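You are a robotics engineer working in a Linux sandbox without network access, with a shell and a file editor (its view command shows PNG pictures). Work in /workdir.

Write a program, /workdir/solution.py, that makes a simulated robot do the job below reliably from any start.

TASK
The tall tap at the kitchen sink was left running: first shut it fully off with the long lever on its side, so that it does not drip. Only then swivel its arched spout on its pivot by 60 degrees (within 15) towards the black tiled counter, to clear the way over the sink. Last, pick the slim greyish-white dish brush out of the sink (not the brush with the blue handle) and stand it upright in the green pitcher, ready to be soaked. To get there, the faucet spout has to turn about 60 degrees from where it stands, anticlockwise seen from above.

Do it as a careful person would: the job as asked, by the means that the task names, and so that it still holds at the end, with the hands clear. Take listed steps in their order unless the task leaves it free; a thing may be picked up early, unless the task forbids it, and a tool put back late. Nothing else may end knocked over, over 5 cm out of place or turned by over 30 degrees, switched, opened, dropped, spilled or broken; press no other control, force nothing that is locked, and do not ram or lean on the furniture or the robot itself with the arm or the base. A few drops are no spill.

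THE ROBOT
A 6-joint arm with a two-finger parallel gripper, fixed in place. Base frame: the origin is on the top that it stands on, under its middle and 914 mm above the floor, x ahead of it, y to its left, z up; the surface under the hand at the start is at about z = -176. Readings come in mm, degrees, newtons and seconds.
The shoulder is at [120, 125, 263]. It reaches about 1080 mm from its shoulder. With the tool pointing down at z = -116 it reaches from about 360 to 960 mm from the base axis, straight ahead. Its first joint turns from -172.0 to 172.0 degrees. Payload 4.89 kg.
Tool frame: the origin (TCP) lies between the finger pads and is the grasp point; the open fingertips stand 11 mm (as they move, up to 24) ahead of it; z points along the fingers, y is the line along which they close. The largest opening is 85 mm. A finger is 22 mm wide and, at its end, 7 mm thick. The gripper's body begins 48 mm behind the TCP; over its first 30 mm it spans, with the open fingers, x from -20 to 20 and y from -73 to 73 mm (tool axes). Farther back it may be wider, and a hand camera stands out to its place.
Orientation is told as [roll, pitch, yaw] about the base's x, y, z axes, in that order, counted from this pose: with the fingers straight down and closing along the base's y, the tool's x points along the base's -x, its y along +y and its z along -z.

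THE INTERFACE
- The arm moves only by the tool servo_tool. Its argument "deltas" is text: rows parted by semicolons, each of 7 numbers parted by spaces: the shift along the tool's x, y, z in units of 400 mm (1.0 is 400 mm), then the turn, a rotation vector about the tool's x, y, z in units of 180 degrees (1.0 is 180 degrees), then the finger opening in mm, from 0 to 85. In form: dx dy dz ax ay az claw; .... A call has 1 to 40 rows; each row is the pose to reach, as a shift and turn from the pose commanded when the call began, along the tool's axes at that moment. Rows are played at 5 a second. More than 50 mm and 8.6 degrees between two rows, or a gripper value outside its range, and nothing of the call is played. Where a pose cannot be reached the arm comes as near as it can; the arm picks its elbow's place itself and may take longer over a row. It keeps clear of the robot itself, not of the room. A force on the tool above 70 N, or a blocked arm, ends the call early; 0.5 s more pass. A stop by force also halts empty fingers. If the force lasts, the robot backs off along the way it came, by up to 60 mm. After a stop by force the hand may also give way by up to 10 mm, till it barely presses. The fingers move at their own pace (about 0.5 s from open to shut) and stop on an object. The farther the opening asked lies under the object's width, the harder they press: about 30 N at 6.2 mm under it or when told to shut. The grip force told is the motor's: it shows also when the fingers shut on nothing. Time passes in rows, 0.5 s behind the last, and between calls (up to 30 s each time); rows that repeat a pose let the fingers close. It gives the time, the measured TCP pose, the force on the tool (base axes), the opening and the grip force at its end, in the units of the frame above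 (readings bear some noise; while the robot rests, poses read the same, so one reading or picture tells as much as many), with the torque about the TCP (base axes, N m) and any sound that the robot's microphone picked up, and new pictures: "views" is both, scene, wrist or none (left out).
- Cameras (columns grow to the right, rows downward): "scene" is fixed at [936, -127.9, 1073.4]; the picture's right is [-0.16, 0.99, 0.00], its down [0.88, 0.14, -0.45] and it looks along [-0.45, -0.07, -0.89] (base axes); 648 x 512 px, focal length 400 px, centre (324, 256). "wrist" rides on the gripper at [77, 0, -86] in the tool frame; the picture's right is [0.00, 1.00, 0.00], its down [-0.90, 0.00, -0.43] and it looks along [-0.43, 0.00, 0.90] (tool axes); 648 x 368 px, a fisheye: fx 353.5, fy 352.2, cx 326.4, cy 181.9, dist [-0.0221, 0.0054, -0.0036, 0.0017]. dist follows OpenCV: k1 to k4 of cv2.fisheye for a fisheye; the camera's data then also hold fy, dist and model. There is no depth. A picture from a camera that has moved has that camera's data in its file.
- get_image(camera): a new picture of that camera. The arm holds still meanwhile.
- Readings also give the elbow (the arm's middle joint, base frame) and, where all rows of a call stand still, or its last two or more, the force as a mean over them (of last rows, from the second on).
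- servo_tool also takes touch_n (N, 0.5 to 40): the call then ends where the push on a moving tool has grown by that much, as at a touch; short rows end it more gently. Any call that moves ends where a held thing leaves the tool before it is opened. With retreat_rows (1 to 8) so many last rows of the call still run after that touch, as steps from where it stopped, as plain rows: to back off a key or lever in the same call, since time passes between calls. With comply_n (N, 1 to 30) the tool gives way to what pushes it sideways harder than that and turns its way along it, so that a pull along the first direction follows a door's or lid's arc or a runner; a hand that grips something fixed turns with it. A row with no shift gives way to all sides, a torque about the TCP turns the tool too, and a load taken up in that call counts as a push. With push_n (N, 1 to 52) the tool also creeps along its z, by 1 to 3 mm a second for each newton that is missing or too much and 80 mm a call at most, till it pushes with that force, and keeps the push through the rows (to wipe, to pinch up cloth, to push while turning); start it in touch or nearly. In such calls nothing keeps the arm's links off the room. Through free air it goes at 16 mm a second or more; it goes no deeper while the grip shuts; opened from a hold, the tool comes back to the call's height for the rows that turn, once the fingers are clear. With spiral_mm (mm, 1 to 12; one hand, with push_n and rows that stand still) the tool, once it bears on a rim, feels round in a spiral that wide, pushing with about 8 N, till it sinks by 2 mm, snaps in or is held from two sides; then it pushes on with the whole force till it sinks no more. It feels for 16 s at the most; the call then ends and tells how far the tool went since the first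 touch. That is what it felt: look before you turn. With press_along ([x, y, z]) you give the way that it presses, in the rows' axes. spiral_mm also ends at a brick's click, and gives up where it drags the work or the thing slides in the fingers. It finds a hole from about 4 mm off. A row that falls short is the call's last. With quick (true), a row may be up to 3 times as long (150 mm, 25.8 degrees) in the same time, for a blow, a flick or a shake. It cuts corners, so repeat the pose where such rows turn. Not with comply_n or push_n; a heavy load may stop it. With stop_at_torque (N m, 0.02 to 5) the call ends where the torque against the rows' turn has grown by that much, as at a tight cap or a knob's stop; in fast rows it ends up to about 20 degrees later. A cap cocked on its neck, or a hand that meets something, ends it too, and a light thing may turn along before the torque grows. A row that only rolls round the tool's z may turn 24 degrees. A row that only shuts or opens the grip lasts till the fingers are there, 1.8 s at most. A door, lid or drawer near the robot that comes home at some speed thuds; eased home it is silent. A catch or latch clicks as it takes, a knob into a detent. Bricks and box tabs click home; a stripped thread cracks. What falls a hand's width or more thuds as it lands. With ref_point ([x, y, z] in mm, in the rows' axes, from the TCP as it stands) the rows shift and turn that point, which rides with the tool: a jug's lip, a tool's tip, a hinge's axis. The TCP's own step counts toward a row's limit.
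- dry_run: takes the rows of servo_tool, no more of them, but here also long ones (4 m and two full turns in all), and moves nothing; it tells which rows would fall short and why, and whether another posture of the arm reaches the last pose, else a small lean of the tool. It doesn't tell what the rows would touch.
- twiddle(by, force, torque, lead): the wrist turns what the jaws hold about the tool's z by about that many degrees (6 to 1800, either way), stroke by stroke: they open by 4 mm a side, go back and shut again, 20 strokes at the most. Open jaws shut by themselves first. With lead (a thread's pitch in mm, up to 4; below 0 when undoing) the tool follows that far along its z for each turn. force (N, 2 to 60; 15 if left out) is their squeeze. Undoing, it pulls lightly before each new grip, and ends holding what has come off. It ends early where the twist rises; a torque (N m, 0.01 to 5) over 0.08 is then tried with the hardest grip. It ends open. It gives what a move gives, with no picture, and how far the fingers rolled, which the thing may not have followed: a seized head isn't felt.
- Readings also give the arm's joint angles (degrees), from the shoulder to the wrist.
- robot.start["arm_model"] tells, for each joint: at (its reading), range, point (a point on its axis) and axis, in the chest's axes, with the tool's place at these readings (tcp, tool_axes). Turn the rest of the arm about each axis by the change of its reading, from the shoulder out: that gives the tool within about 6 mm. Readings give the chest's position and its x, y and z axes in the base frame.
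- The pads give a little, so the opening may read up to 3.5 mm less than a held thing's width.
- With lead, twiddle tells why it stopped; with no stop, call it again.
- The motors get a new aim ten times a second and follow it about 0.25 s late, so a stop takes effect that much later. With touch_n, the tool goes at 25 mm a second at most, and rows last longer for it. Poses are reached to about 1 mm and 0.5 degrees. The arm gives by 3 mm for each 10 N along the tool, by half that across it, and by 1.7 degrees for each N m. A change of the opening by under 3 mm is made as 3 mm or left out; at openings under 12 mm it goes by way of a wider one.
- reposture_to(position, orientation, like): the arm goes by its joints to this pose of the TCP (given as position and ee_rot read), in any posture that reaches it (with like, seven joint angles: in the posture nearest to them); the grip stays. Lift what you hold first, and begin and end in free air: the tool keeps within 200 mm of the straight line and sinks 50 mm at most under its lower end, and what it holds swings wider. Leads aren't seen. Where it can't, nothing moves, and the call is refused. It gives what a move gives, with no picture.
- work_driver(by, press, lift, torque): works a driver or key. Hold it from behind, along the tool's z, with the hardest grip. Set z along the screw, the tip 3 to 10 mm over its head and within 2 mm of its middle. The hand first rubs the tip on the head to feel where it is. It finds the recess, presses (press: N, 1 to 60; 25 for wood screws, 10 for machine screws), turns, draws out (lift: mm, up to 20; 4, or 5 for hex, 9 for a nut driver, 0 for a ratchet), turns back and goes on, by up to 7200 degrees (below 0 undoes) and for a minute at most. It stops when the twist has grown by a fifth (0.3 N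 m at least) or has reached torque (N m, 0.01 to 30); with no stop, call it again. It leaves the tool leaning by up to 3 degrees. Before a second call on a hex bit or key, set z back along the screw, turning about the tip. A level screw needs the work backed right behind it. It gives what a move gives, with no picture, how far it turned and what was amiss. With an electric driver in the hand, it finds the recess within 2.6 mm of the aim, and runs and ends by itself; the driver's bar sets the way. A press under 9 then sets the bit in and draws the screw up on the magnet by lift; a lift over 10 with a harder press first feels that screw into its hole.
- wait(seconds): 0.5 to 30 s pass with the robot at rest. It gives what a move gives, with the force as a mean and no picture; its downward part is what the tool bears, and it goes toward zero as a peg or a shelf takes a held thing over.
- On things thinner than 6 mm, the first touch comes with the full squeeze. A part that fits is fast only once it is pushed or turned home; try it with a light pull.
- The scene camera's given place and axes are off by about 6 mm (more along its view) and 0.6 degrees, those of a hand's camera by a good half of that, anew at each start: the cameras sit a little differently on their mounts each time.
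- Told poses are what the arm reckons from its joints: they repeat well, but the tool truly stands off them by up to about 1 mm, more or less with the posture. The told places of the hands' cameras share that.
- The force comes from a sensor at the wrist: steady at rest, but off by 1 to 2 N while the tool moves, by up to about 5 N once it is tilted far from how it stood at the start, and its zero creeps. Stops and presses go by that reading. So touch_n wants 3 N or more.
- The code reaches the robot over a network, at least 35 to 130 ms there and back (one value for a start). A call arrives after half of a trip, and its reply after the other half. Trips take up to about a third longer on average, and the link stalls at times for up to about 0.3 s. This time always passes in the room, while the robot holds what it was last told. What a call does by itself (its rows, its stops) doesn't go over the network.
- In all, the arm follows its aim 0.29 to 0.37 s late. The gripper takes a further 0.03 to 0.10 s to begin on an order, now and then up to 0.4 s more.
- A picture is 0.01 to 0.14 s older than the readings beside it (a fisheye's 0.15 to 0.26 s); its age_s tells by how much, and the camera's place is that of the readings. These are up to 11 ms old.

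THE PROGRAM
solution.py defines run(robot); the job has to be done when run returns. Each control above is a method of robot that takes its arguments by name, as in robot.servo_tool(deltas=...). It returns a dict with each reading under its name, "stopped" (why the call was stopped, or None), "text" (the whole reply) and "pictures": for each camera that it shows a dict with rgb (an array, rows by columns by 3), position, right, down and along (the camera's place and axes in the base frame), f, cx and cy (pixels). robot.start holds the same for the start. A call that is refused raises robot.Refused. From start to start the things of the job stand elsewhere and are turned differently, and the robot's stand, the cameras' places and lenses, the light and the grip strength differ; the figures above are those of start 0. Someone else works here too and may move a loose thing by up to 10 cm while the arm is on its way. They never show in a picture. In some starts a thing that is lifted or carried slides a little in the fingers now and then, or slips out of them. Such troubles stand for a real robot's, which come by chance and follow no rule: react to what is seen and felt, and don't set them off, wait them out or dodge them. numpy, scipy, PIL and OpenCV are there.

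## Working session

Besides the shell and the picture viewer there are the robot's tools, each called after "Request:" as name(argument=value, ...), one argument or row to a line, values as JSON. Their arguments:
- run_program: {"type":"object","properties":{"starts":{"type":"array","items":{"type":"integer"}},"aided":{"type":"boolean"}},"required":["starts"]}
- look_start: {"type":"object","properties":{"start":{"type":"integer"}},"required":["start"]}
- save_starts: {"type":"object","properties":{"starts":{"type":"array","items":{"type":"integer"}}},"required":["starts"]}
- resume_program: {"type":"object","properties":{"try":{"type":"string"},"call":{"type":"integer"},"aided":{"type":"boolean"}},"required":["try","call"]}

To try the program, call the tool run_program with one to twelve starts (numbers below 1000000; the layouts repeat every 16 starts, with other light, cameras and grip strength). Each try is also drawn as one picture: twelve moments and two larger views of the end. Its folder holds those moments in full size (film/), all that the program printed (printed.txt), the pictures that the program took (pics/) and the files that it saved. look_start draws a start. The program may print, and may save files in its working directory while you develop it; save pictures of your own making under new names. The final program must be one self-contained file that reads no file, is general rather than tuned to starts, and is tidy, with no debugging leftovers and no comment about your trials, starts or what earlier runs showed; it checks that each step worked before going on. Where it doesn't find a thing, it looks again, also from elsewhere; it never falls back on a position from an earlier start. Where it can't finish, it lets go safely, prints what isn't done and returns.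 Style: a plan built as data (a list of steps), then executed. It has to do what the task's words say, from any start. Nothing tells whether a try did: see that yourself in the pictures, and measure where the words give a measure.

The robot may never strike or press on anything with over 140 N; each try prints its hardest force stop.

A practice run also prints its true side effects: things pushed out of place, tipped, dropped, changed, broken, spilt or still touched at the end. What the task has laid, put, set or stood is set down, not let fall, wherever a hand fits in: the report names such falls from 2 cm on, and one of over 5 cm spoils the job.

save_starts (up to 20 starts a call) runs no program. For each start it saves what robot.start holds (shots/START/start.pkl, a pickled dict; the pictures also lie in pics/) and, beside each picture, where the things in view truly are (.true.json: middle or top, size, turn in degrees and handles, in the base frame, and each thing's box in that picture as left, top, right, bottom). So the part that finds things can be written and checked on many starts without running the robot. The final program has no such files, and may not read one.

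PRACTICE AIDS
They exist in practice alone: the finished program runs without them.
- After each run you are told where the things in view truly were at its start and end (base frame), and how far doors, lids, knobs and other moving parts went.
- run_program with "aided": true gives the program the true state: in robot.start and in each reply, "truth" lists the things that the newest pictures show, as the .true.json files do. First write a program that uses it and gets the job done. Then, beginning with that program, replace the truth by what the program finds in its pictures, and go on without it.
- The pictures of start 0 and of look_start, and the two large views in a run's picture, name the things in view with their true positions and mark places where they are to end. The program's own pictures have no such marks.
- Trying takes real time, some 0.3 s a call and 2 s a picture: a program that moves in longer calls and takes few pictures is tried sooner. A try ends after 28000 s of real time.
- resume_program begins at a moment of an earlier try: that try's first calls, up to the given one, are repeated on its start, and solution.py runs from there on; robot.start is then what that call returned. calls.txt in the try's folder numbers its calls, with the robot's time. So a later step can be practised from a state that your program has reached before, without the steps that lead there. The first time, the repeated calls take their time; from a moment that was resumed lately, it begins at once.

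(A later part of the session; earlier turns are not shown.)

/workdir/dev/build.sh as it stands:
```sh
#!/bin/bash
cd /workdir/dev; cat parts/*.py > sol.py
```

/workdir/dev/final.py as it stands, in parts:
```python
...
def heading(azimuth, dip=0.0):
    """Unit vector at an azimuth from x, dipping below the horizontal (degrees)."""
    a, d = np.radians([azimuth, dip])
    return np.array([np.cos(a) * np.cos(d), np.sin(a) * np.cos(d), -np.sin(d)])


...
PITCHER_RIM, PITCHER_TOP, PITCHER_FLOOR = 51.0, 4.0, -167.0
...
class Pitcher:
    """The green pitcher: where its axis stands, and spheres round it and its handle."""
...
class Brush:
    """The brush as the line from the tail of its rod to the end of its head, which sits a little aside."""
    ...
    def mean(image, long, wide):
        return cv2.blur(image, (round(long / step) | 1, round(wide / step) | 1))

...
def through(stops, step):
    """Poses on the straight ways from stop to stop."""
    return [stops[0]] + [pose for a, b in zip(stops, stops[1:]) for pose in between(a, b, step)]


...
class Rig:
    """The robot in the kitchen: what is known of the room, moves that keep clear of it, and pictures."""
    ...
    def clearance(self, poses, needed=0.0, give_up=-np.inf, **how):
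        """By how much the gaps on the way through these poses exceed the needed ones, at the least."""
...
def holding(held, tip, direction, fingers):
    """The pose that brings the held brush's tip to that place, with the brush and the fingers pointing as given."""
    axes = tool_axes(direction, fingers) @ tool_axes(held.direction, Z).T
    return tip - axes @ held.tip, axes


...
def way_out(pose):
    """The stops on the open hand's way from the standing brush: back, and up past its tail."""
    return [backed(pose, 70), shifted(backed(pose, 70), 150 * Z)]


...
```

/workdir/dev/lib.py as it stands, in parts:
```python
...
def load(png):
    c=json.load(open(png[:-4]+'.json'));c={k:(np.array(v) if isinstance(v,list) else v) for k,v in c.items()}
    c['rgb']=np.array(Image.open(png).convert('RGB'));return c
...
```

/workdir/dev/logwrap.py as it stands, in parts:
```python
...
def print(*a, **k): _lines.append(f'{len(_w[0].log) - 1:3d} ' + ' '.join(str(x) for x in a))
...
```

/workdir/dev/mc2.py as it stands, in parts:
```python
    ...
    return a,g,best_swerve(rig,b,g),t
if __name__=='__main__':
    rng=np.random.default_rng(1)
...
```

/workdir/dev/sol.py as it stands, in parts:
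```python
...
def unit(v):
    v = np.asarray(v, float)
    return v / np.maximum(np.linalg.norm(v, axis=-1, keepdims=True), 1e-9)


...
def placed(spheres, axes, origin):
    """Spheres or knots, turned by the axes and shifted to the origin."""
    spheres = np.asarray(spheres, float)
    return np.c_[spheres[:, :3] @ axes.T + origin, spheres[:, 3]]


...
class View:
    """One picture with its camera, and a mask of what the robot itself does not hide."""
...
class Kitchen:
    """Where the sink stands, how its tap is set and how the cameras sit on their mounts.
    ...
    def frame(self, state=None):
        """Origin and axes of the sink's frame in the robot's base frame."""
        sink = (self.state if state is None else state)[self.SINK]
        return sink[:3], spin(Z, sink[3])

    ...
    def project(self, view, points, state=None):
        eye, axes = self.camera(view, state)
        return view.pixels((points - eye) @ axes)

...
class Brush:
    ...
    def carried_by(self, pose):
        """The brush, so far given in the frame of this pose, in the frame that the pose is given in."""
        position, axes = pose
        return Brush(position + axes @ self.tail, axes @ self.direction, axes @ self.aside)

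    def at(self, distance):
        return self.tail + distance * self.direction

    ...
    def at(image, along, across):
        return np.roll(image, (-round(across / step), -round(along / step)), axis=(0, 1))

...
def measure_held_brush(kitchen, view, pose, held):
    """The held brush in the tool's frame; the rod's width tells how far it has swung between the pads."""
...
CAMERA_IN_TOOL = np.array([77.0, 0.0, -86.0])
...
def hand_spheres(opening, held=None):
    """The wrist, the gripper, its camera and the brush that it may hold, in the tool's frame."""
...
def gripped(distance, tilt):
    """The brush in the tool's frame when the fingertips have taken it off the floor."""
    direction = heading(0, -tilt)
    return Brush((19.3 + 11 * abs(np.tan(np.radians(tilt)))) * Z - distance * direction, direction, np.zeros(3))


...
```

```bash
cd /workdir && sed -n 900,1411p solution.py
```

```text
        if missing > 15:
            self.move(shifted(self.pose, missing * Z), step=20.0)

    def swing(self, start, end, step=34.0):
        """Poses on the way on which all joints turn evenly, the first left out."""
        first, last = self.solve(start), self.solve(end)
        if first is None or last is None:
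            return between(start, end, step)

        def at(part):
            return self.from_base(self.arm.forward(first + (last - first) * part))

        parts = np.linspace(0, 1, 9)
        rough = [at(part) for part in parts]
        rows = np.cumsum([0] + [span(a, b) for a, b in zip(rough, rough[1:])]) / step
        marks = np.linspace(0, rows[-1], int(rows[-1]) + 2)[1:-1]
        return [at(part) for part in np.interp(marks, rows, parts)] + [end]

    def travel(self, goal, opening=None):
        """Goes to a pose by a way that keeps well clear of everything, or at least as clear as its ends are."""
        self.rise()
        start, how = self.pose, dict(opening=opening, load=self.held, over_basin=True)
        needed = 35.0
        for end in (start, goal):
            gaps = next(self.gaps([end], **how))
            needed = np.minimum(needed, gaps) if np.isfinite(gaps[0]) else needed
        shifts = (120 * Y, 120 * Z, 90 * (X + Y), 150 * (Y + Z), 250 * Z, 150 * X)
        leaving, arriving = ([[]] + [[shifted(end, shift)] for shift in shifts] for end in (start, goal))
        routes = [[start, *stops, goal] for stops in sorted((a + b for a in leaving for b in arriving), key=len)]
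        ways = ([pose for a, b in zip(route, route[1:]) for pose in self.swing(a, b)] for route in routes)
        way = self.roomiest(ways, list, wanted=-0.5, least=-25.0, allowed=self.reaches, needed=needed, **how)
        if way is None or self.clearance(way, np.minimum(needed, 8.0), **how) < -4:
            raise Trouble("there is no clear way for the arm")
        self.follow(way, opening)

    def views_from(self, lookouts):
        """A picture from each of these poses that the hand can get to."""
        for lookout in lookouts:
            try:
                self.travel(lookout, None if self.held else 85)
            except Trouble as trouble:
                print(f"a lookout is left out: {trouble}")
            else:
                yield self.look()


# ---------------------------------------------------------------- steps at the tap

OVER_SINK = [looking((-170, 330, 620), (-20, 170, 0), -X), looking((-60, 400, 640), (0, 190, 0), -Y)]
BESIDE_LEVER = [looking((-130, 260, 400), (-90, 60, 100), X), looking((-100, 300, 420), (-110, 50, 100), X)]
OVER_SPOUT = [looking((-70, 230, 620), (-100, 80, 240), -Y), looking((-60, 300, 580), (-110, 80, 240), X)]
SPOUT_TURN, SPOUT_TOLERANCE = 58.0, 10.0     # stays just short of the pivot's stop
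LEVER_TOLERANCE, LEVER_OVERRUN = 2.5, 8.0    # the overrun presses the lever home against its stop


def sidle(rig, shift):
    """Shifts the hand, and swings it away from the camera's mast as far as the arm needs for that."""
    left = heading(rig.joints[0] + 90) @ rig.kitchen.frame()[1]
    for aside in (0, 30, 60, 90, 140, 200):
        way = between(rig.pose, shifted(rig.pose, shift + aside * left), 15)
        if rig.reaches(way):
            return rig.follow(way)


def rise_above_plants(rig):
    sidle(rig, max(PLANTS_Z + 35 - rig.pose[0][2], 0) * Z)


def leave_plants(rig):
    """Frees a hand that stands at the sill: upwards from among the leaves, backwards from their front."""
    position, axes = rig.pose
    hand = placed(hand_spheres(rig.opening), axes, position)
    missing = PLANTS_Y + 30 - np.min(hand[:, 1] - hand[:, 3])
    if position[1] < PLANTS_Y + 10:
        rise_above_plants(rig)
    elif missing > 0:
        back = -heading(rig.joints[0]) @ rig.kitchen.frame()[1]
        sidle(rig, missing / max(back[1], 0.7) * back)


def find_sink(rig):
    views = list(rig.first_views)
    kitchen, agreement = locate_sink(views)
    for _ in range(3):
        if agreement > 0.5:
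            break
        rise_above_plants(rig)
        position, axes = rig.pose
        rig.move((position, axes @ spin(Z, -np.copysign(50, rig.joints[5]))))
        views = [rig.look("wrist"), rig.look("scene")]
        kitchen, agreement = locate_sink(views)
    if agreement <= 0.5:
        raise Trouble("the sink is not seen")

    rig.kitchen = kitchen
    leave_plants(rig)
    for overview, close_up in zip(OVER_SINK, BESIDE_LEVER):
        rig.travel(overview, 85)
        views += [rig.look("wrist"), rig.look("scene")]
        rig.kitchen, _ = locate_sink(views)
        rig.travel(close_up)
        shown = [(view, ["sink", "spout"]) for view in views] + [(rig.look(), ["sink", "spout", "lever"])]
        rig.agreement, rig.spout_start = rig.kitchen.fit(shown, (6, 4, 3, 2)), rig.kitchen.spout
        if sink_is_found(rig):
            break


def sink_is_found(rig):
    return rig.agreement > 0.6


def read_angle(rig, part, lookouts, angles):
    """Measures the lever's or the spout's angle from the first of these poses that shows it clearly."""
    for view in rig.views_from(lookouts):
        angle, clarity = rig.kitchen.measure_angle(view, part, angles)
        if clarity > 0.12:
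            rig.kitchen.state[Kitchen.ANGLE[part]] = angle
            return angle
    raise Trouble(f"the {part} is not seen")


def lever_grip(angle, fingers):
    """The pose that pinches the lever near its end, with the hand camera towards the tap."""
    _, _, knee, tip = lever_knots(angle)[:, :3]
    return knee + 0.62 * (tip - knee), tool_axes(fingers, knee - tip)


def lever_exit(grip):
    """The stops on the way from a grip on the lever out past the small tap."""
    return [backed(grip, 60), shifted(backed(grip, 150), 35 * X)]


def shut_tap(rig):
    start = rig.kitchen.lever

    def way(fingers):
        first, last = lever_grip(start, fingers), lever_grip(0, fingers)
        return [backed(pose, 8) for pose in through([*lever_exit(first)[::-1], first, last, *lever_exit(last)], 25)]

    options = [heading(azimuth, dip) for azimuth in (-78, -80, -76, -82, -74) for dip in (34, 31, 37)]
    fingers = rig.roomiest(options, way, wanted=30, opening=44, touching="lever")
    if fingers is None:
        raise Trouble("there is no room for the hand at the lever")
    near, ready = lever_exit(lever_grip(start, fingers))
    rig.travel(ready, 44)
    rig.move(near)
    try:
        if rig.feel(lever_grip(start, fingers), step=8, force=8):
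            raise Trouble("the fingers met something on their way round the lever")
        if rig.set_opening(0) < 12:
            raise Trouble("the lever is not between the fingers")
        # The hand does not turn with the lever, which therefore rolls outwards along the pads.
        angles = np.linspace(start, -LEVER_OVERRUN, int(abs(start + LEVER_OVERRUN) / 2.5) + 2)[1:]
        rig.play([backed(lever_grip(angle, fingers), 0.14 * (start - max(angle, 0))) for angle in angles])
        rig.wait()
    finally:
        rig.set_opening(44)
        rig.move(*lever_exit(rig.pose))


def tap_is_shut(rig):
    return read_angle(rig, "lever", BESIDE_LEVER, np.arange(-10, 55, 0.5)) < LEVER_TOLERANCE


def spout_grip(angle, place, lean):
    """The pose that pinches the spout's arch, so many degrees of arc past its top."""
    outward = spin(X, -place) @ Z
    along, swivel = np.cross(outward, X), spin(Z, angle)
    return swivel @ (ARCH_CENTRE + (ARCH_RADIUS + 5) * outward), swivel @ spin(along, lean) @ tool_axes(-outward, along)


def swivel_spout(rig):
    start, goal = rig.kitchen.spout, rig.spout_start + SPOUT_TURN
    if abs(goal - start) < 3:
        return

    def way(option, step=15.0):
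        arc = [spout_grip(angle, *option) for angle in np.linspace(start, goal, int(abs(goal - start) / step) + 2)]
        return [backed(arc[0], 80), *arc, backed(arc[-1], 40), backed(arc[-1], 80)]

    options = [(place, lean) for lean in (0, 15, -15, 25, -25) for place in (30, 40, 20)]
    option = rig.roomiest(options, way, wanted=40, opening=50, touching="spout")
    if option is None:
        raise Trouble("there is no room for the hand at the spout")
    ready, grip, *arc, _, _ = way(option, step=2.5)
    rig.travel(ready, 50)
    try:
        if rig.feel(grip, step=10, force=8):
            raise Trouble("the fingers met something on their way round the spout")
        if rig.set_opening(0) < 15:
            raise Trouble("the spout is not between the fingers")
        stopped = rig.play(arc)
        if stopped:
            raise Trouble(f"the spout did not follow ({stopped})")
        rig.kitchen.state[Kitchen.ANGLE["spout"]] = goal
    finally:
        rig.set_opening(50)
        rig.move(backed(rig.pose, 80))


def spout_is_turned(rig):
    return abs(read_angle(rig, "spout", OVER_SPOUT, np.arange(-20, 80, 0.5)) - rig.spout_start - 60) < SPOUT_TOLERANCE


# ---------------------------------------------------------------- steps with the brush

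OVER_BASIN = [looking(eye, target, -Y) for eye, target in (
    ((60, 270, 520), (20, 255, -100)), ((60, 250, 280), (60, 250, -170)), ((40, 170, 260), (40, 240, -170)),
    ((-110, 270, 260), (-110, 250, -170)), ((60, 350, 260), (60, 260, -170)), ((220, 250, 280), (190, 250, -170)))]
# How far the camera stands short of the pitcher, how high, and by how many degrees it looks aside.
PITCHER_LOOKOUTS = [(280, 300, -20), (280, 300, 20), (190, 400, -24), (190, 400, 24), (370, 340, -20)]
BRUSH_OPENING, HOVER = 32.0, 225.0
# A grip is its distance from the tail, the fingers' tilt towards the head and their lean to the side.
# With a tilt past 90 degrees, the hand is turned round so that its camera is on the tail's side.
STANDING_GRIPS = [(45, 15, 0), (60, 15, 0), (45, 10, 0), (30, 15, 0)]
SHIFTING_GRIPS = [(distance, turn + tilt, lean) for lean in (0, 12, -12) for tilt in (0, 15, -15, 28, -28)
                  for distance in (180, 150, 195, 115, 80, 45, 20) for turn in (0, 180)]
# A swerve is the shift and the turn by which the gripped brush is brought out from under the pitcher's handle.
SWERVES = [(distance * heading(azimuth), turn) for distance in (0, 30, 60)
           for azimuth in (range(0, 360, 45) if distance else [0]) for turn in (0, 12, -12, 24, -24, 36, -36)]
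LAYING_PLACES = [Brush.lying(np.array([x, y, 0.0]), heading(azimuth))
                 for azimuth, y in ((180, 300), (-160, 320), (-135, 330), (-90, 330))
                 for x in (30, 0, 60, -30, 100, 160, 220, 280)]


def gripped(distance, tilt):
    """The brush in the tool's frame when the fingertips have taken it off the floor."""
    direction = heading(0, -tilt)
    return Brush((19.3 + 11 * abs(np.tan(np.radians(tilt)))) * Z - distance * direction, direction, np.zeros(3))


def holding(held, tip, direction, fingers):
    """The pose that brings the held brush's tip to that place, with the brush and the fingers pointing as given."""
    axes = tool_axes(direction, fingers) @ tool_axes(held.direction, Z).T
    return tip - axes @ held.tip, axes


def brush_grip(brush, distance, tilt, lean):
    return holding(gripped(distance, tilt), brush.at(BRUSH_LENGTH), brush.direction, spin(brush.direction, lean) @ -Z)


def column(pose):
    """Poses from the hovering height straight down to this one."""
    return through([shifted(pose, HOVER * Z), pose], 45)[::-1]


def still_held(rig):
    """Whether the fingers are still shut on something as thick as the rod; forgets the brush if not."""
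    if not 7 < rig.reading["opening"] < 17:
        rig.held = None
    return rig.held is not None


def find_things(rig):
    rig.brush, rig.standing = None, False
    sightings = [[(0.6, lay_down(rig))]] if still_held(rig) else []     # having laid it counts like one view
    rig.pitcher, views = None, []
    for view in rig.views_from(OVER_BASIN):
        views.append(view)
        sightings.append(brush_sightings(rig.kitchen, view))
        rig.brush, lead = likeliest_brush(sightings)
        pitcher = find_pitcher(rig.kitchen, views[-2:])
        rig.pitcher = pitcher or rig.pitcher
        rig.standing = bool(pitcher and lead < 0.25 and rod_stands_in(rig.kitchen, view, pitcher))
        if len(views) > 1 and pitcher and (rig.standing or lead > 0.15):
            break


def things_are_found(rig):
    return bool(rig.pitcher and (rig.brush or rig.standing))


def touch_floor(rig, pose):
    """Lowers the hand to a pose at the basin's floor, and leaves it just short of touching."""
    early = rig.feel(shifted(pose, 10 * Z), step=5, force=5)
    touched = early or rig.feel(shifted(pose, -8 * Z), step=1.5, force=4)
    rig.move(shifted(rig.pose, 2.5 * Z) if touched else pose)
    return not early


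def way_up(pose, shift, turn):
    """The stops on the way from a grip on the floor: a little up, aside by a shift and a turn, and out."""
    position, axes = low = shifted(pose, 15 * Z)
    aside = position + shift, spin(Z, turn) @ axes
    return [low, aside, shifted(aside, HOVER * Z)]


def best_swerve(rig, brush, grip):
    """The first swerve that lets the gripped brush rise clear of the pitcher's handle, or None."""
    pose, how = brush_grip(brush, *grip), dict(opening=2 * ROD_RADIUS, load=gripped(*grip[:2]))
    return rig.roomiest(SWERVES, lambda swerve: through(way_up(pose, *swerve), 15), wanted=-1, least=-4,
                        needed=np.minimum(next(rig.gaps([pose], **how)), 12), **how)


def best_grip(rig, brush, grips, least=8.0):
    """The first of these grips that leaves the hand enough room at the lying brush and a way up, or None."""
    return rig.roomiest(grips, lambda grip: column(brush_grip(brush, *grip)), wanted=12, least=least,
                        allowed=lambda grip: best_swerve(rig, brush, grip), opening=BRUSH_OPENING)


def take(rig, grip):
    """Takes the lying brush with that grip and lifts it out of the basin."""
    (distance, tilt, _), swerve = grip, best_swerve(rig, rig.brush, grip)
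    rig.travel(shifted(brush_grip(rig.brush, *grip), HOVER * Z), BRUSH_OPENING)
    for height in (80, 0):
        if distance < 100 and abs(tilt) < 90:
            rig.brush = refind_lying_brush(rig.kitchen, rig.look(), rig.brush)
        if rig.brush is None:
            raise Trouble("the brush no longer lies where it was seen")
        pose = brush_grip(rig.brush, *grip)
        if rig.feel(shifted(pose, 80 * Z), step=5, force=5) or not height and not touch_floor(rig, pose):
            raise Trouble("the hand met something on its way to the brush")
    rig.held = gripped(distance, tilt)
    rig.held.aside, rig.brush = rig.brush.aside @ rig.pose[1], None
    rig.set_opening(0)
    if not still_held(rig):
        rig.set_opening(BRUSH_OPENING)
        raise Trouble("the brush is not between the fingers")
    low, aside, _ = way_up(rig.pose, *swerve)
    rig.move(low, aside, shifted(aside, 15 * Z), step=8)
    rig.rise()


def lay_down(rig):
    """Lays the held brush where its tail can be reached, clear of the drain, lets go and tells where it lies."""
    places = (place for place in LAYING_PLACES if np.linalg.norm(place.at(BRUSH_LENGTH - 25) - DRAIN) > 80
              and best_grip(rig, place, STANDING_GRIPS[:1], least=16))
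    poses = (holding(rig.held, place.tip, place.direction, spin(place.direction, lean) @ -Z)
             for place in places for lean in (0, 10, -10))
    pose = rig.roomiest(poses, column, wanted=20, load=rig.held)
    if pose is None:
        raise Trouble("there is no room to lay the brush down")
    rig.travel(shifted(pose, HOVER * Z))
    touch_floor(rig, pose)
    laid, rig.held = rig.held.carried_by(rig.pose), None
    rig.set_opening(BRUSH_OPENING)
    rig.rise()
    return Brush.lying(laid.tail, laid.direction, laid.aside)


def shift_brush(rig):
    grip = best_grip(rig, rig.brush, SHIFTING_GRIPS, least=2)
    if grip is None:
        raise Trouble("there is no room for the hand at the brush")
    take(rig, grip)
    find_things(rig)


def tail_is_free(rig):
    return bool(rig.standing or rig.brush and best_grip(rig, rig.brush, STANDING_GRIPS))


def pick_up_brush(rig):
    take(rig, best_grip(rig, rig.brush, STANDING_GRIPS))


def brush_is_held(rig):
    """Checks the grip by the opening and by a picture, which also tells how the brush now hangs."""
    if not still_held(rig):
        return False
    held = measure_held_brush(rig.kitchen, rig.look(), rig.pose, rig.held)
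    rig.held = held or rig.held
    return still_held(rig) and held is not None


def refind_pitcher(rig):
    """Looks at the pitcher once more, past the side of the held brush."""
    def lookout(back, height, aside):
        eye = np.array([rig.pitcher.centre[0] - back, 290, height])
        return looking(eye, eye + spin(Z, aside) @ (rig.pitcher.centre + 70 * Z - eye), -X)

    lookouts = [lookout(*place) for place in PITCHER_LOOKOUTS]
    lookouts = [pose for pose in lookouts if rig.clearance([pose], load=rig.held, over_basin=True) > 25]
    for view in rig.views_from(lookouts):
        pitcher = find_pitcher(rig.kitchen, [view])
        if pitcher:
            return pitcher
    raise Trouble("the pitcher is not seen")


def way_out(pose):
    """The stops on the open hand's way from the standing brush: back, and up past its tail."""
    return [backed(pose, 70), shifted(backed(pose, 70), 150 * Z)]


def way_into_pitcher(rig):
    """Poses with the brush's head over the pitcher, within its mouth and on its floor."""
    def way(option):
        azimuth, slant = option
        ahead, centre = heading(azimuth), rig.pitcher.centre
        tips = (centre + 55 * Z, centre - 50 * Z, centre + PITCHER_FLOOR * Z - 1.6 * slant * ahead)
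        return [holding(rig.held, tip, heading(azimuth, 90 + slant), ahead) for tip in tips]

    def in_and_out(option):
        stops = way(option)
        return through([*stops, *way_out(stops[-1])], 40)

    options = [(azimuth, slant) for slant in (8, 12, 16) for azimuth in (-15, 0, -30, 15, -45, 30, -60, 45, -75)]
    option = rig.roomiest(options, in_and_out, wanted=28, least=10)
    if option is None:
        raise Trouble("there is no room for the hand over the pitcher")
    return way(option)


def lower_brush(rig):
    if not still_held(rig):
        raise Trouble("the brush has slipped out of the fingers")
    rig.pitcher = refind_pitcher(rig)
    rig.travel(way_into_pitcher(rig)[0])
    if not brush_is_held(rig):
        raise Trouble("the brush is not seen between the fingers")
    over, within, seated = way_into_pitcher(rig)
    rig.travel(over)
    if not rig.feel(within, shifted(seated, 12 * Z), step=5, force=4):
        rig.feel(shifted(seated, -32 * Z), step=1.5, force=3)


def brush_is_seated(rig):
    """Whether the head was felt to land on the pitcher's floor, which lies higher than the basin's."""
    if not (rig.reading["stopped"] and still_held(rig)):
        return False
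    offset = rig.held.carried_by(rig.pose).tip - rig.pitcher.centre - PITCHER_FLOOR * Z
    if np.hypot(*offset[:2]) > 40 or offset[2] > 45:
        return False
    # An early or late landing is right if the rod has slid between the pads, and wrong if the pitcher has moved.
    return mouth_is_at(rig.kitchen, rig.look(), rig.pitcher) or abs(offset[2]) < 6


def let_go(rig):
    rig.held = None
    rig.set_opening(45)
    back, up = way_out(rig.pose)
    rig.move(back, step=10)
    rig.move(up)


def brush_stands(rig):
    centre = rig.pitcher.centre
    for view in rig.views_from([looking(centre + offset, centre, -Y) for offset in ((-130, 0, 380), (-200, 60, 360))]):
        pitcher = find_pitcher(rig.kitchen, [view])
        if pitcher and rod_stands_in(rig.kitchen, view, pitcher):
            return True
    return False


# ---------------------------------------------------------------- the plan

# A step is tried until its check passes. When its tries are used up, the plan goes back to the
# step named by back_to, if there is one. A step whose skip_if holds is not needed.
Step = namedtuple("Step", "name action check tries back_to skip_if", defaults=(1, None, lambda rig: False))
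SETBACKS = 12     # how often the plan may go back


def make_plan():
    search = "find the brush and the pitcher"
    with_brush = dict(back_to=search, skip_if=lambda rig: rig.standing)
    return [
        Step("find the sink and its tap", find_sink, sink_is_found, tries=2),
        Step("shut the tap with its lever", shut_tap, tap_is_shut, tries=3),
        Step("swivel the spout by 60 degrees", swivel_spout, spout_is_turned, tries=3),
        Step(search, find_things, things_are_found, tries=2),
        Step("make room for the hand at the brush's tail", shift_brush, tail_is_free,
             back_to=search, skip_if=tail_is_free),
        Step("pick up the brush", pick_up_brush, brush_is_held, **with_brush),
        Step("set the brush down in the pitcher", lower_brush, brush_is_seated, tries=3, **with_brush),
        Step("leave the brush standing in the pitcher", let_go, brush_stands, **with_brush),
    ]


def guarded(rig, function, name):
    """The function's result, or None after printing what went wrong."""
    try:
        return function(rig)
    except (Trouble, rig.robot.Refused) as trouble:
        print(f"{name}: {trouble}")
        return None


def carry_out(rig, step):
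    for _ in range(step.tries):
        guarded(rig, step.action, step.name)
        if guarded(rig, step.check, step.name):
            return True
    return False


def withdraw(rig):
    """Puts down what is held and takes the hand out of the basin."""
    if still_held(rig):
        guarded(rig, lay_down, "put the brush back")
    if still_held(rig):
        rig.feel(shifted(rig.pose, -450 * Z), step=5, force=4)
        rig.held = None
        rig.set_opening(BRUSH_OPENING)
    if sink_is_found(rig):
        rig.travel(OVER_SINK[0], 85)


def run(robot):
    rig, plan = Rig(robot), make_plan()
    names, index, setbacks = [step.name for step in plan], 0, 0
    while index < len(plan):
        step = plan[index]
        if step.skip_if(rig) or carry_out(rig, step):
            print(f"done: {step.name}")
            index += 1
        elif step.back_to and setbacks < SETBACKS:
            index, setbacks = names.index(step.back_to), setbacks + 1
        else:
            guarded(rig, withdraw, "withdraw")
            print("NOT DONE: " + "; ".join(names[index:]))
            return
```

```bash
cd /workdir && ls runs | tail -5; d=$(ls -d runs/*028* 2>/dev/null); echo $d; ls $d | head -30; find $d -path '*5207*' -maxdepth 2 | head -20; cat dev/logwrap.py; cat dev/mk.sh; cat dev/sm.sh; cat dev/probe4.py
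```

```text
028_start5207
028_start5208
028_start5209
028_start5210
028_start5211
runs/028_start5200 runs/028_start5201 runs/028_start5202 runs/028_start5203 runs/028_start5204 runs/028_start5205 runs/028_start5206 runs/028_start5207 runs/028_start5208 runs/028_start5209 runs/028_start5210 runs/028_start5211
runs/028_start5200:
calls.txt
film
film.png
pics
printed.txt
solution.py

runs/028_start5201:
calls.txt
film
film.png
pics
printed.txt
solution.py

runs/028_start5202:
calls.txt
film
film.png
pics
printed.txt
solution.py

runs/028_start5203:
calls.txt
film
film.png
pics
printed.txt
runs/028_start5207
runs/028_start5207/film
runs/028_start5207/film/09_330s.png
runs/028_start5207/film/05_133s.png
runs/028_start5207/film/08_261s.png
runs/028_start5207/film/11_493s.png
runs/028_start5207/film/06_165s.png
runs/028_start5207/film/02_48s.png
runs/028_start5207/film/00_0s.png
runs/028_start5207/film/03_74s.png
runs/028_start5207/film/07_207s.png
runs/028_start5207/film/01_22s.png
runs/028_start5207/film/10_412s.png
runs/028_start5207/film/04_101s.png
runs/028_start5207/calls.txt
runs/028_start5207/solution.py
runs/028_start5207/printed.txt
runs/028_start5207/pics
runs/028_start5207/pics/115_wrist.png
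runs/028_start5207/pics/154_wrist.png


# ---- development wrapper
class _Log:
    def __init__(s, r):
        s._r = r; s.start = r.start; s.Refused = r.Refused; s.log = [('start', {}, s._lite(r.start))]
    def _lite(s, o):
        o = dict(o); o['pictures'] = {n: {**p, 'rgb': cv2.imencode('.png', np.ascontiguousarray(p['rgb']))[1]} for n, p in (o.get('pictures') or {}).items()}
        return o
    def __getattr__(s, n):
        def f(**kw):
            o = getattr(s._r, n)(**kw); s.log.append((n, kw, s._lite(o)))
            odd = [l for l in o['text'].split('\n') if not l.startswith(('t:', 'position', 'ee_rot', 'wrist_f', 'mean f', 'moment', 'opening', 'gripper_f', 'joint', 'elbow', 'chest')) and 'changed by as much' not in l]
            if n != 'get_image' and odd and 'every row' not in odd[0]: print('!!', n[:3], str(odd)[:150])
            return o
        return f
_run, _lines, _w = run, [], []
def print(*a, **k): _lines.append(f'{len(_w[0].log) - 1:3d} ' + ' '.join(str(x) for x in a))
def run(robot):
    import pickle
    np.set_printoptions(suppress=True, precision=1, linewidth=200)
    _w.append(_Log(robot))
    try: _run(_w[0])
    finally: pickle.dump(_w[0].log, open('log.pkl', 'wb')); open('notes.txt', 'w').write('\n'.join(_lines) + '\n')
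cd /workdir/dev; sh build.sh; cat sol.py logwrap.py > ../solution.py
# summary of a run: only what is out of the ordinary
for d in /workdir/runs/$1_*; do python - $d <<'P'
import sys,re
d=sys.argv[1];L=open(d+'/notes.txt').read().split('\n');o=[]
for l in L:
    l=re.sub(' +',' ',l).strip();w=l.split(' ')
    if len(w)<2 or w[1] in('roomiest','done:','first') or re.search(r"\['stops so far: \d+'\]$",l):continue
    if w[1] in('fit','lever','spout','brush','pitcher','held','mouth','stands','lying','floor','seated') and len(sys.argv)<3:
        k=w[1]
        if k=='fit' and float(w[2])>.68:continue
        if k=='lever' and abs(float(w[2]))<1.6 and float(w[3])>.2:continue
        if k=='spout' and 57<=float(w[2])<=59.5 and float(w[3])>.2:continue
        if k=='brush':
            if float(w[-1])>.3 and re.search(r'\[ ?(8[6789]|9[0-4])\.\d* 3(2[89]|3\d)',l):continue
        if k=='pitcher':
            p=[float(x) for x in re.findall(r'-?[\d.]+',l.split('[')[1])[:2]];last=globals().get('pp',p);pp=p
            if float(w[2])>.6 and abs(p[0]-last[0])+abs(p[1]-last[1])<9:continue
        if k=='held' and float(w[2])>.93 and 12<float(l.split('[')[1].split(']')[0])<23:continue
        if k=='mouth' and float(w[2])>.8:continue
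        if k=='stands' and (float(w[2])>.09 or float(w[2])==0):continue
        if k=='lying' and float(w[2])>.85 and float(w[3])>.55:continue
        if k=='floor' and w[2:4]==['False','True'] and abs(float(l.strip(']').split()[-1]))<2.5:continue
        if k=='seated' and -2<float(l.strip(']').split()[-1])<5.5:continue
    o.append(l[:140].replace('the commanded pose is now the measured one',''))
print('==',d.split('/')[-1],'|'.join(o)[:1500])
P
done


_plan = make_plan
def make_plan():
    def known(rig):
        rig.kitchen = Kitchen(610, -390, 0, STATE)
    P = _plan()
    return [P[0]._replace(action=refit)] + P[3:]

def refit(rig):
    rig.kitchen = Kitchen(610, -390, 0); rig.kitchen.state[4:6] = 0, 58
    views = []
    for o in OVER_SINK:
        rig.travel(o, 85); views += [rig.look('wrist'), rig.look('scene')]
    rig.kitchen, _ = locate_sink(views); rig.kitchen.state[4:6] = 0, 58; rig.kitchen.prior[4:6] = 0, 58
    rig.agreement = 1
```

```bash
cd /workdir && cat runs/028_start5207/printed.txt; cut -c1-110 runs/028_start5207/calls.txt | sed -n '150,275p'; ls runs/028_start5207/pics | tr '\n' ' '; cat runs/028_start5207/pics/173_wrist.json; cat dev/build.sh; cat dev/parts/70_brush.py | grep -n note
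```

```text
done: find the sink and its tap
done: shut the tap with its lever
done: swivel the spout by 60 degrees
done: find the brush and the pitcher
make room for the hand at the brush's tail: the hand did not get where it was sent (stopped in row 5: the held thing left the tool; the commanded pose is now the measured one)
done: find the brush and the pitcher
done: make room for the hand at the brush's tail
pick up the brush: the hand did not get where it was sent (stopped in row 5: the held thing left the tool; the commanded pose is now the measured one)
done: find the brush and the pitcher
done: make room for the hand at the brush's tail
done: pick up the brush
set the brush down in the pitcher: there is no room for the hand over the pitcher
set the brush down in the pitcher: there is no room for the hand over the pitcher
set the brush down in the pitcher: there is no room for the hand over the pitcher
done: find the brush and the pitcher
done: make room for the hand at the brush's tail
pick up the brush: the hand did not get where it was sent (stopped in row 4: the held thing left the tool; the commanded pose is now the measured one)
done: find the brush and the pitcher
done: make room for the hand at the brush's tail
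done: pick up the brush
set the brush down in the pitcher: there is no room for the hand over the pitcher
set the brush down in the pitcher: there is no room for the hand over the pitcher
set the brush down in the pitcher: there is no room for the hand over the pitcher
done: find the brush and the pitcher
done: make room for the hand at the brush's tail
done: pick up the brush
done: set the brush down in the pitcher
done: leave the brush standing in the pitcher
150 269.2 s wait
151 269.3 s get_image
152 269.7 s dry_run
153 271.9 s servo_tool
154 280.8 s servo_tool
155 282.4 s servo_tool
156 284.7 s servo_tool
157 285.9 s servo_tool
158 287.7 s servo_tool
159 290.9 s servo_tool
160 292.1 s wait
161 293.3 s servo_tool
162 293.4 s dry_run
163 297.2 s servo_tool
164 298.4 s wait
165 299.6 s servo_tool
166 300.7 s wait
167 300.9 s get_image
168 301.9 s dry_run
169 304.6 s servo_tool
170 305.7 s wait
171 305.8 s get_image
172 307.1 s dry_run
173 310.9 s servo_tool
174 312.1 s wait
175 313.3 s servo_tool
176 314.4 s wait
177 314.6 s get_image
178 321.6 s servo_tool
179 322.7 s wait
180 322.9 s get_image
181 324.1 s servo_tool
182 328.1 s servo_tool
183 330.4 s servo_tool
184 331.6 s servo_tool
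185 333.4 s servo_tool
186 335.4 s servo_tool
187 336.8 s servo_tool
188 339.0 s servo_tool
189 339.2 s dry_run
190 343.0 s servo_tool
191 344.1 s wait
192 344.2 s get_image
193 345.5 s dry_run
194 348.1 s servo_tool
195 349.2 s wait
196 349.3 s get_image
197 350.8 s dry_run
198 354.6 s servo_tool
199 355.8 s wait
200 355.9 s get_image
201 362.9 s servo_tool
202 364.1 s wait
203 364.2 s get_image
204 365.4 s servo_tool
205 369.4 s servo_tool
206 371.7 s servo_tool
207 372.9 s servo_tool
208 374.7 s servo_tool
209 376.7 s servo_tool
210 379.7 s servo_tool
211 380.9 s wait
212 381.0 s get_image
213 381.3 s dry_run
214 383.8 s servo_tool
215 384.9 s wait
216 385.0 s get_image
217 385.5 s dry_run
218 386.7 s servo_tool
219 387.8 s wait
220 387.9 s get_image
221 388.4 s dry_run
222 389.6 s servo_tool
223 390.7 s wait
224 390.8 s get_image
225 391.3 s dry_run
226 393.5 s servo_tool
227 402.4 s servo_tool
228 404.0 s servo_tool
229 406.0 s servo_tool
230 407.2 s servo_tool
231 409.1 s servo_tool
232 412.3 s servo_tool
233 412.4 s dry_run
234 416.2 s servo_tool
235 417.4 s wait
236 418.6 s servo_tool
237 419.7 s wait
238 419.9 s get_image
239 421.1 s dry_run
240 423.8 s servo_tool
241 424.9 s wait
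242 425.0 s get_image
243 426.4 s dry_run
244 430.2 s servo_tool
245 431.4 s wait
246 431.5 s get_image
247 438.6 s servo_tool
248 439.7 s wait
249 439.8 s get_image
250 441.1 s servo_tool
251 444.9 s servo_tool
252 447.1 s servo_tool
253 448.3 s servo_tool
254 450.1 s servo_tool
255 452.1 s servo_tool
256 455.1 s servo_tool
257 456.3 s wait
258 456.4 s get_image
259 456.7 s dry_run
260 459.1 s servo_tool
261 460.3 s wait
262 460.4 s get_image
263 460.8 s dry_run
264 463.4 s servo_tool
265 464.6 s wait
266 464.7 s get_image
267 465.1 s dry_run
268 466.3 s servo_tool
269 475.1 s servo_tool
270 476.8 s servo_tool
271 479.4 s servo_tool
272 480.5 s wait
273 480.7 s get_image
274 482.7 s servo_tool
275 485.1 s servo_tool
000_scene.json 000_scene.png 000_wrist.json 000_wrist.png 004_wrist.json 004_wrist.png 007_scene.json 007_scene.png 013_wrist.json 013_wrist.png 030_wrist.json 030_wrist.png 049_wrist.json 049_wrist.png 053_wrist.json 053_wrist.png 058_wrist.json 058_wrist.png 077_wrist.json 077_wrist.png 082_wrist.json 082_wrist.png 115_wrist.json 115_wrist.png 119_wrist.json 119_wrist.png 124_wrist.json 124_wrist.png 127_wrist.json 127_wrist.png 141_wrist.json 141_wrist.png 146_wrist.json 146_wrist.png 150_wrist.json 150_wrist.png 154_wrist.json 154_wrist.png 164_wrist.json 164_wrist.png 168_wrist.json 168_wrist.png 173_wrist.json 173_wrist.png 177_wrist.json 177_wrist.png 181_wrist.json 181_wrist.png 199_wrist.json 199_wrist.png 203_wrist.json 203_wrist.png 210_wrist.json 210_wrist.png 213_wrist.json 213_wrist.png 226_wrist.json 226_wrist.png 231_wrist.json 231_wrist.png 235_wrist.json 235_wrist.png 238_wrist.json 238_wrist.png 248_wrist.json 248_wrist.png 252_wrist.json 252_wrist.png 256_wrist.json 256_wrist.png 261_wrist.json 261_wrist.png 276_wrist.json 276_wrist.png 280_wrist.json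 280_wrist.png 284_wrist.json 284_wrist.png 288_wrist.json 288_wrist.png 297_wrist.json 297_wrist.png 301_wrist.json 301_wrist.png 306_wrist.json 306_wrist.png 313_wrist.json 313_wrist.png 321_wrist.json 321_wrist.png {"position": [739.2, -55.7, 247.3], "right": [0.2637, 0.9646, 0.0034], "down": [-0.0099, -0.0008, 1.0], "along": [0.9646, -0.2638, 0.0093], "f": 353.5, "cx": 326.4, "cy": 181.9, "fy": 352.2, "dist": [-0.0221, 0.0054, -0.0036, 0.0017], "model": "fisheye", "age_s": 0.186}#!/bin/bash
cd /workdir/dev; cat parts/*.py > sol.py
73:    note('floor', early, touched, rig.pose[0] - pose[0])
101:    note('swerve', swerve)
221:    note('seated', offset)
```

```bash
cd /workdir/dev && cp final.py final_028.py && grep -n "note(" parts/*.py | cut -c1-170 && sh mk.sh && wc -l ../solution.py
```

```text
parts/10_geometry.py:19:def note(*a): print(*a)
parts/35_things.py:35:    note('pitcher %.2f' % score.max(), centre)
parts/35_things.py:151:    note('brush %.2f' % support[best], brushes[best].tail, brushes[best].direction * 100, 'lead %.2f' % lead)
parts/35_things.py:193:    note('lying %.2f %.2f' % (clarity, begins.max()), offsets[best], np.degrees(turns[best]), distances[30 + np.argmax(begins)])
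parts/35_things.py:206:    note('held %.2f' % clarity, np.degrees(swings[best]), offsets[best], skews[best] * 100)
parts/35_things.py:214:    note('mouth %.2f' % (np.sum(free & (green > -0.9)) / max(free.sum(), 10)), free.sum())
parts/35_things.py:225:    note('stands %.3f' % white[radius < PITCHER_RIM - 9].mean())
parts/50_motion.py:133:        note('roomiest %.0f' % widest, best if isinstance(best, tuple) and np.isscalar(best[0]) else '')
parts/60_tap.py:46:    note('first %.2f' % agreement, kitchen.state)
parts/60_tap.py:59:        note('fit %.2f' % rig.agreement, rig.kitchen.state)
parts/60_tap.py:72:        note(part, angle, '%.2f' % clarity)
parts/70_brush.py:73:    note('floor', early, touched, rig.pose[0] - pose[0])
parts/70_brush.py:101:    note('swerve', swerve)
parts/70_brush.py:221:    note('seated', offset)
1451 ../solution.py
```

Request:
run_program(
  starts=[5207],
)

```text
start 5207: the program ran to its end; ended at 213 s after 116 calls; force stops 0; side effects: none; picture: runs/029_start5207/film.png
truly, at the start (base frame, mm): faucet lever middle [517.0, -396.0, 82.0], turned to 45.0 degrees (shut 0.0, open 45.0); faucet spout middle [610.0, -276.0, 315.0], turned to 0.0 degrees (shut 0.0, open 60.0); dish brush middle [692.0, -190.0, -166.0], turned -90.0 degrees; stoneware pitcher middle [828.0, -71.0, -85.0], turned 5.0 degrees; jade plant middle [301.0, -495.0, 492.0], turned -90.0 degrees
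truly, at the end (base frame, mm): faucet lever middle [517.0, -390.0, 84.0], turned to 0.0 degrees (shut 0.0, open 45.0); faucet spout middle [514.0, -329.0, 315.0], turned to 57.8 degrees (shut 0.0, open 60.0); dish brush middle [799.0, -71.0, -35.0], turned -14.0 degrees; stoneware pitcher middle [828.0, -71.0, -85.0], turned 5.0 degrees; soap dispenser pump middle [885.0, -400.0, 168.0], slid to -0.0 (shut 0.0, open 13.0); soap dispenser middle [875.0, -400.0, 78.0], turned 180.0 degrees
truly, parts that move: faucet lever turns from 0 (shut) to 45 (open) degrees: 45 at the start, -0 to 45 on the way, 0 at the end; faucet spout turns from 0 (shut) to 60 (open) degrees: 0 at the start, 0 to 57.8 on the way, 57.8 at the end; drinking water lever turns from 0 (shut) to 60 (open) degrees: 0 at the start, 0 to 0 on the way, 0 at the end; soap dispenser pump slides from 0 (shut) to 13 (open) mm: -0 at the start, -0 to -0 on the way, -0 at the end; sink window right sash turns from 0 (shut) to 40 (open) degrees: 0 at the start, 0 to 0 on the way, 0 at the end
```

```bash
cd /workdir/dev && cp final.py ../solution.py && cat ../runs/029_start5207/notes.txt | cut -c1-200 | grep -E "fit|held|pitcher|roomiest" | tail -22
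cat > w1.py <<'E'
import json, pickle, sys, numpy as np, cv2
from PIL import Image
import sol
from sol import *
np.set_printoptions(suppress=True, precision=1, linewidth=200)
log = pickle.load(open('/workdir/runs/029_start5207/log.pkl','rb'))
print(log[0][2].keys())
E
python w1.py
```

```text
 69 roomiest 13 
 72 pitcher 0.62 [195. 312.   0.]
 73 roomiest 81 
 76 pitcher 0.74 [197. 315.   0.]
 76 roomiest 24 
 76 roomiest 36 (45, 15, 0)
 76 roomiest 24 
 76 roomiest 36 (45, 15, 0)
 76 roomiest 24 
 77 roomiest 8 
 92 held 0.93 [16.] [0.] [0.]
 93 roomiest -0 
 96 pitcher 0.82 [196. 316.   0.]
 96 roomiest 38 (-15, 12)
 97 roomiest 10 
102 held 1.00 [26.] [0.2] [0.5]
102 roomiest 41 (-15, 8)
103 roomiest 10 
109 done: set the brush down in the pitcher
113 roomiest 35 
116 pitcher 0.77 [198. 316.   0.]
116 done: leave the brush standing in the pitcher
dict_keys(['stopped', 'text', 't', 'position', 'ee_rot', 'wrist_force', 'moment', 'opening', 'gripper_force', 'joint angles', 'elbow', 'chest position', 'chest axes', 'pictures', 'arm_model'])
```

```bash
cd /workdir/dev && grep -E "fit|first" ../runs/029_start5207/notes.txt | cut -c1-220
cat > w1.py <<'E'
import json, pickle, sys, re, numpy as np, cv2
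from PIL import Image
import sol
from sol import *
np.set_printoptions(suppress=True, precision=1, linewidth=200)
log = pickle.load(open('/workdir/runs/029_start5207/log.pkl','rb'))
line=[l for l in open('/workdir/runs/029_start5207/notes.txt') if ' fit ' in l][-1]
state=np.array([float(x) for x in re.findall(r'-?[\d.]+', line.split('[')[1])])
K=Kitchen(); K.state=state; K.state[4:6]=0,58
def load(n, held=None, opening=12):
    p=json.load(open(f'/workdir/runs/028_start5207/pics/{n:03d}_wrist.json'))
    p['rgb']=np.array(Image.open(f'/workdir/runs/028_start5207/pics/{n:03d}_wrist.png').convert('RGB'))
    C=unit([p['right'],p['down'],p['along']]).T
    ct=np.array([[0,1,0],[-0.90,0,-0.43],[-0.43,0,0.90]]); ct=unit(ct).T
    u,_,vt=np.linalg.svd(C@ct.T); R=u@vt
    tcp=np.array(p['position'])-R@CAMERA_IN_TOOL
    v=View('wrist',p,(tcp,R),placed(hand_spheres(opening,held),R,tcp))
    o,f=K.frame()
    return v,(f.T@(tcp-o),f.T@R)
if __name__=='__main__':
  ims=[]
  for n in (164,173,248,256,297,306):
    held=gripped(45,15)
    v,pose=load(n,held)
    print(n,pose[0]); h=measure_held_brush(K,v,pose,held)
    im=np.ascontiguousarray(v.rgb.astype(np.uint8)[...,::-1])
    if h:
        b=h.carried_by(pose)
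        for d in range(45,270,6):
            cv2.circle(im,np.int32(K.project(v,b.at(d))),1,(0,0,255),-1)
    cv2.putText(im,str(n),(5,20),0,.7,(0,255,255),2);ims.append(im)
  cv2.imwrite('/workdir/pics/w1.png',np.vstack([np.hstack(ims[i:i+2]) for i in (0,2,4)]))
E
python w1.py
```

```text
  0 first 0.93 [ 605.5 -391.2    0.2   -0.3   45.     0.    -0.8    3.3    0.4   -0.1   -0.     0.    -1.3    0.4    0.4   -0.    -0.2   -0. ]
 11 fit 0.80 [ 609.4 -389.5    0.5   -0.1   45.5    0.1   -0.7    3.3    0.5   -0.2    0.1   -0.1   -0.7    0.8    1.1    0.2   -0.3   -0.1]
164 [ -5.2 316.   68.7]
held 0.89 [8.] [0.] [0.5]
173 [235.8 305.  280.2]
held 1.00 [6.] [0.5] [-0.5]
248 [ 19.6 306.9  70.8]
held 0.96 [7.] [0.2] [-0.5]
256 [ 21.5 276.6 252.4]
held 1.00 [5.] [0.] [0.]
297 [-14.2 300.1  68.9]
held 0.96 [8.] [0.] [0.]
306 [236.1 306.2 278.5]
held 1.00 [7.] [-0.2] [0.5]
```

View /workdir/pics/w1.png

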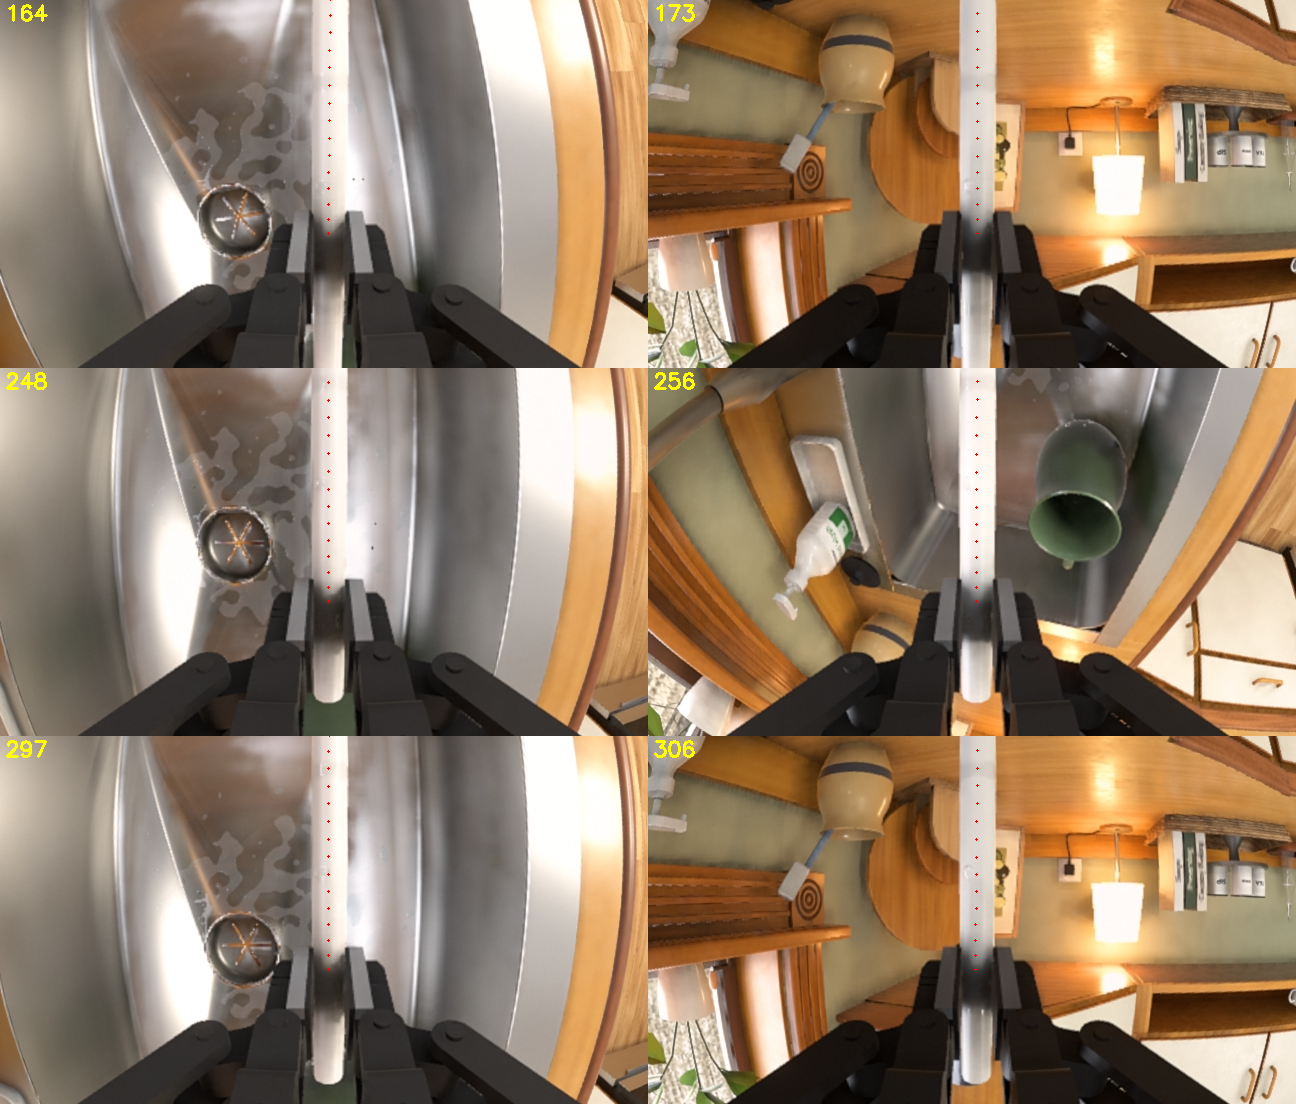

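```bash
cd /workdir/dev && cat > w2.py <<'E'
from w1 import *
import types
sol.note=lambda *a:None
st=dict(log[0][2]); st['pictures']={}
rig=Rig(types.SimpleNamespace(start=st)); rig.kitchen=K; rig.opening=0
def table(centre, swings, slants):
    rig.pitcher=Pitcher(np.array(centre,float),[0])
    for sw in swings:
        h=gripped(45,15); d=heading(0,-sw); rig.held=Brush(h.at(45)-45*d,d,np.zeros(3))
        row=[]
        for slant in slants:
            best=[]
            for azimuth in (-15, 0, -30, 15, -45, 30, -60, 45, -75):
                ahead,c=heading(azimuth),rig.pitcher.centre
                tips=(c+55*Z,c-50*Z,c+PITCHER_FLOOR*Z-1.6*slant*ahead)
                stops=[holding(rig.held,t,heading(azimuth,90+slant),ahead) for t in tips]
                best.append((rig.clearance(through([*stops,*way_out(stops[-1])],40)),azimuth))
            row.append('%5.0f@%3d'%max(best))
        print(centre,sw,*row)
for c in ([218,319],[150,300],[280,250],[300,330],[200,200],[120,340]):
    table(c,(0,4,6,8,12,16),(8,12,16,20,24))
E
python w2.py; python - <<'E'
from PIL import Image; import numpy as np
a,b=[np.array(Image.open(f'/workdir/runs/{r}_start5207/pics/000_wrist.png')).astype(int) for r in ('028','029')]
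print(np.abs(a-b).mean())
E
```

```text
[218, 319] 0   -56@-45   -44@-45     3@  0    10@  0    17@  0
[218, 319] 4   -41@-45    -1@  0     5@  0    13@  0    24@-15
[218, 319] 6   -31@-45    -1@  0     7@  0    19@-15    24@-15
[218, 319] 8    -5@  0     1@  0    14@-15    29@-15    24@  0
[218, 319] 12    -0@-15    17@-15    33@-15    30@-15    25@  0
[218, 319] 16    19@-15    36@-15    36@-15    30@-15    25@  0
[150, 300] 0   -60@ 30   -44@-45   -27@-45     5@-15    16@-15
[150, 300] 4   -41@-45   -23@-45     6@-15    19@-15    24@-15
[150, 300] 6   -31@-45   -13@-45    13@-15    27@-15    24@-30
[150, 300] 8   -21@-45    -2@-45    21@-15    30@-15    24@-30
[150, 300] 12    -1@-45    23@-15    32@-15    30@-15    24@-30
[150, 300] 16    24@-15    34@-15    36@-30    30@-15    25@-60
[280, 250] 0    26@-15    27@-15    30@-15    25@-15    21@-30
[280, 250] 4    25@-15    34@-15    34@-15    29@-15    24@-60
[280, 250] 6    28@-15    36@-15    35@-15    29@-15    24@-60
[280, 250] 8    33@-15    37@-15    36@-15    30@-60    24@-60
[280, 250] 12    38@-15    37@-15    36@-15    30@-60    25@-60
[280, 250] 16    39@-15    38@-45    37@-60    31@-60    25@-60
[300, 330] 0    26@  0    24@  0    24@  0    25@  0    20@ 15
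[300, 330] 4    24@  0    24@  0    28@  0    29@  0    24@  0
[300, 330] 6    24@  0    26@  0    33@  0    30@  0    24@  0
[300, 330] 8    25@  0    30@  0    36@  0    30@  0    24@  0
[300, 330] 12    31@  0    37@  0    36@  0    30@  0    25@  0
[300, 330] 16    39@  0    38@  0    37@  0    31@  0    25@  0
[200, 200] 0   -52@-45     5@-30    17@-30    25@-30    21@-30
[200, 200] 4   -34@-45    16@-30    31@-30    29@-30    24@-60
[200, 200] 6     7@-30    25@-30    31@-30    29@-45    24@-60
[200, 200] 8    14@-30    31@-30    31@-30    30@-60    24@-60
[200, 200] 12    31@-30    30@-30    36@-60    30@-60    25@-60
[200, 200] 16    30@-30    38@-60    37@-60    31@-60    25@-60
[120, 340] 0   -69@ 30   -43@-45   -26@-45   -14@-30    18@  0
[120, 340] 4   -37@-45   -23@-45   -10@-30    19@  0    20@-15
[120, 340] 6   -30@-45   -15@-45    -6@-30    20@  0    23@-15
[120, 340] 8   -20@-45    -9@-30    19@  0    21@-15    24@-15
[120, 340] 12    -7@-30    15@  0    23@-15    28@-15    24@-15
[120, 340] 16    11@  0    23@-15    30@-15    30@-15    25@-60
0.0
```

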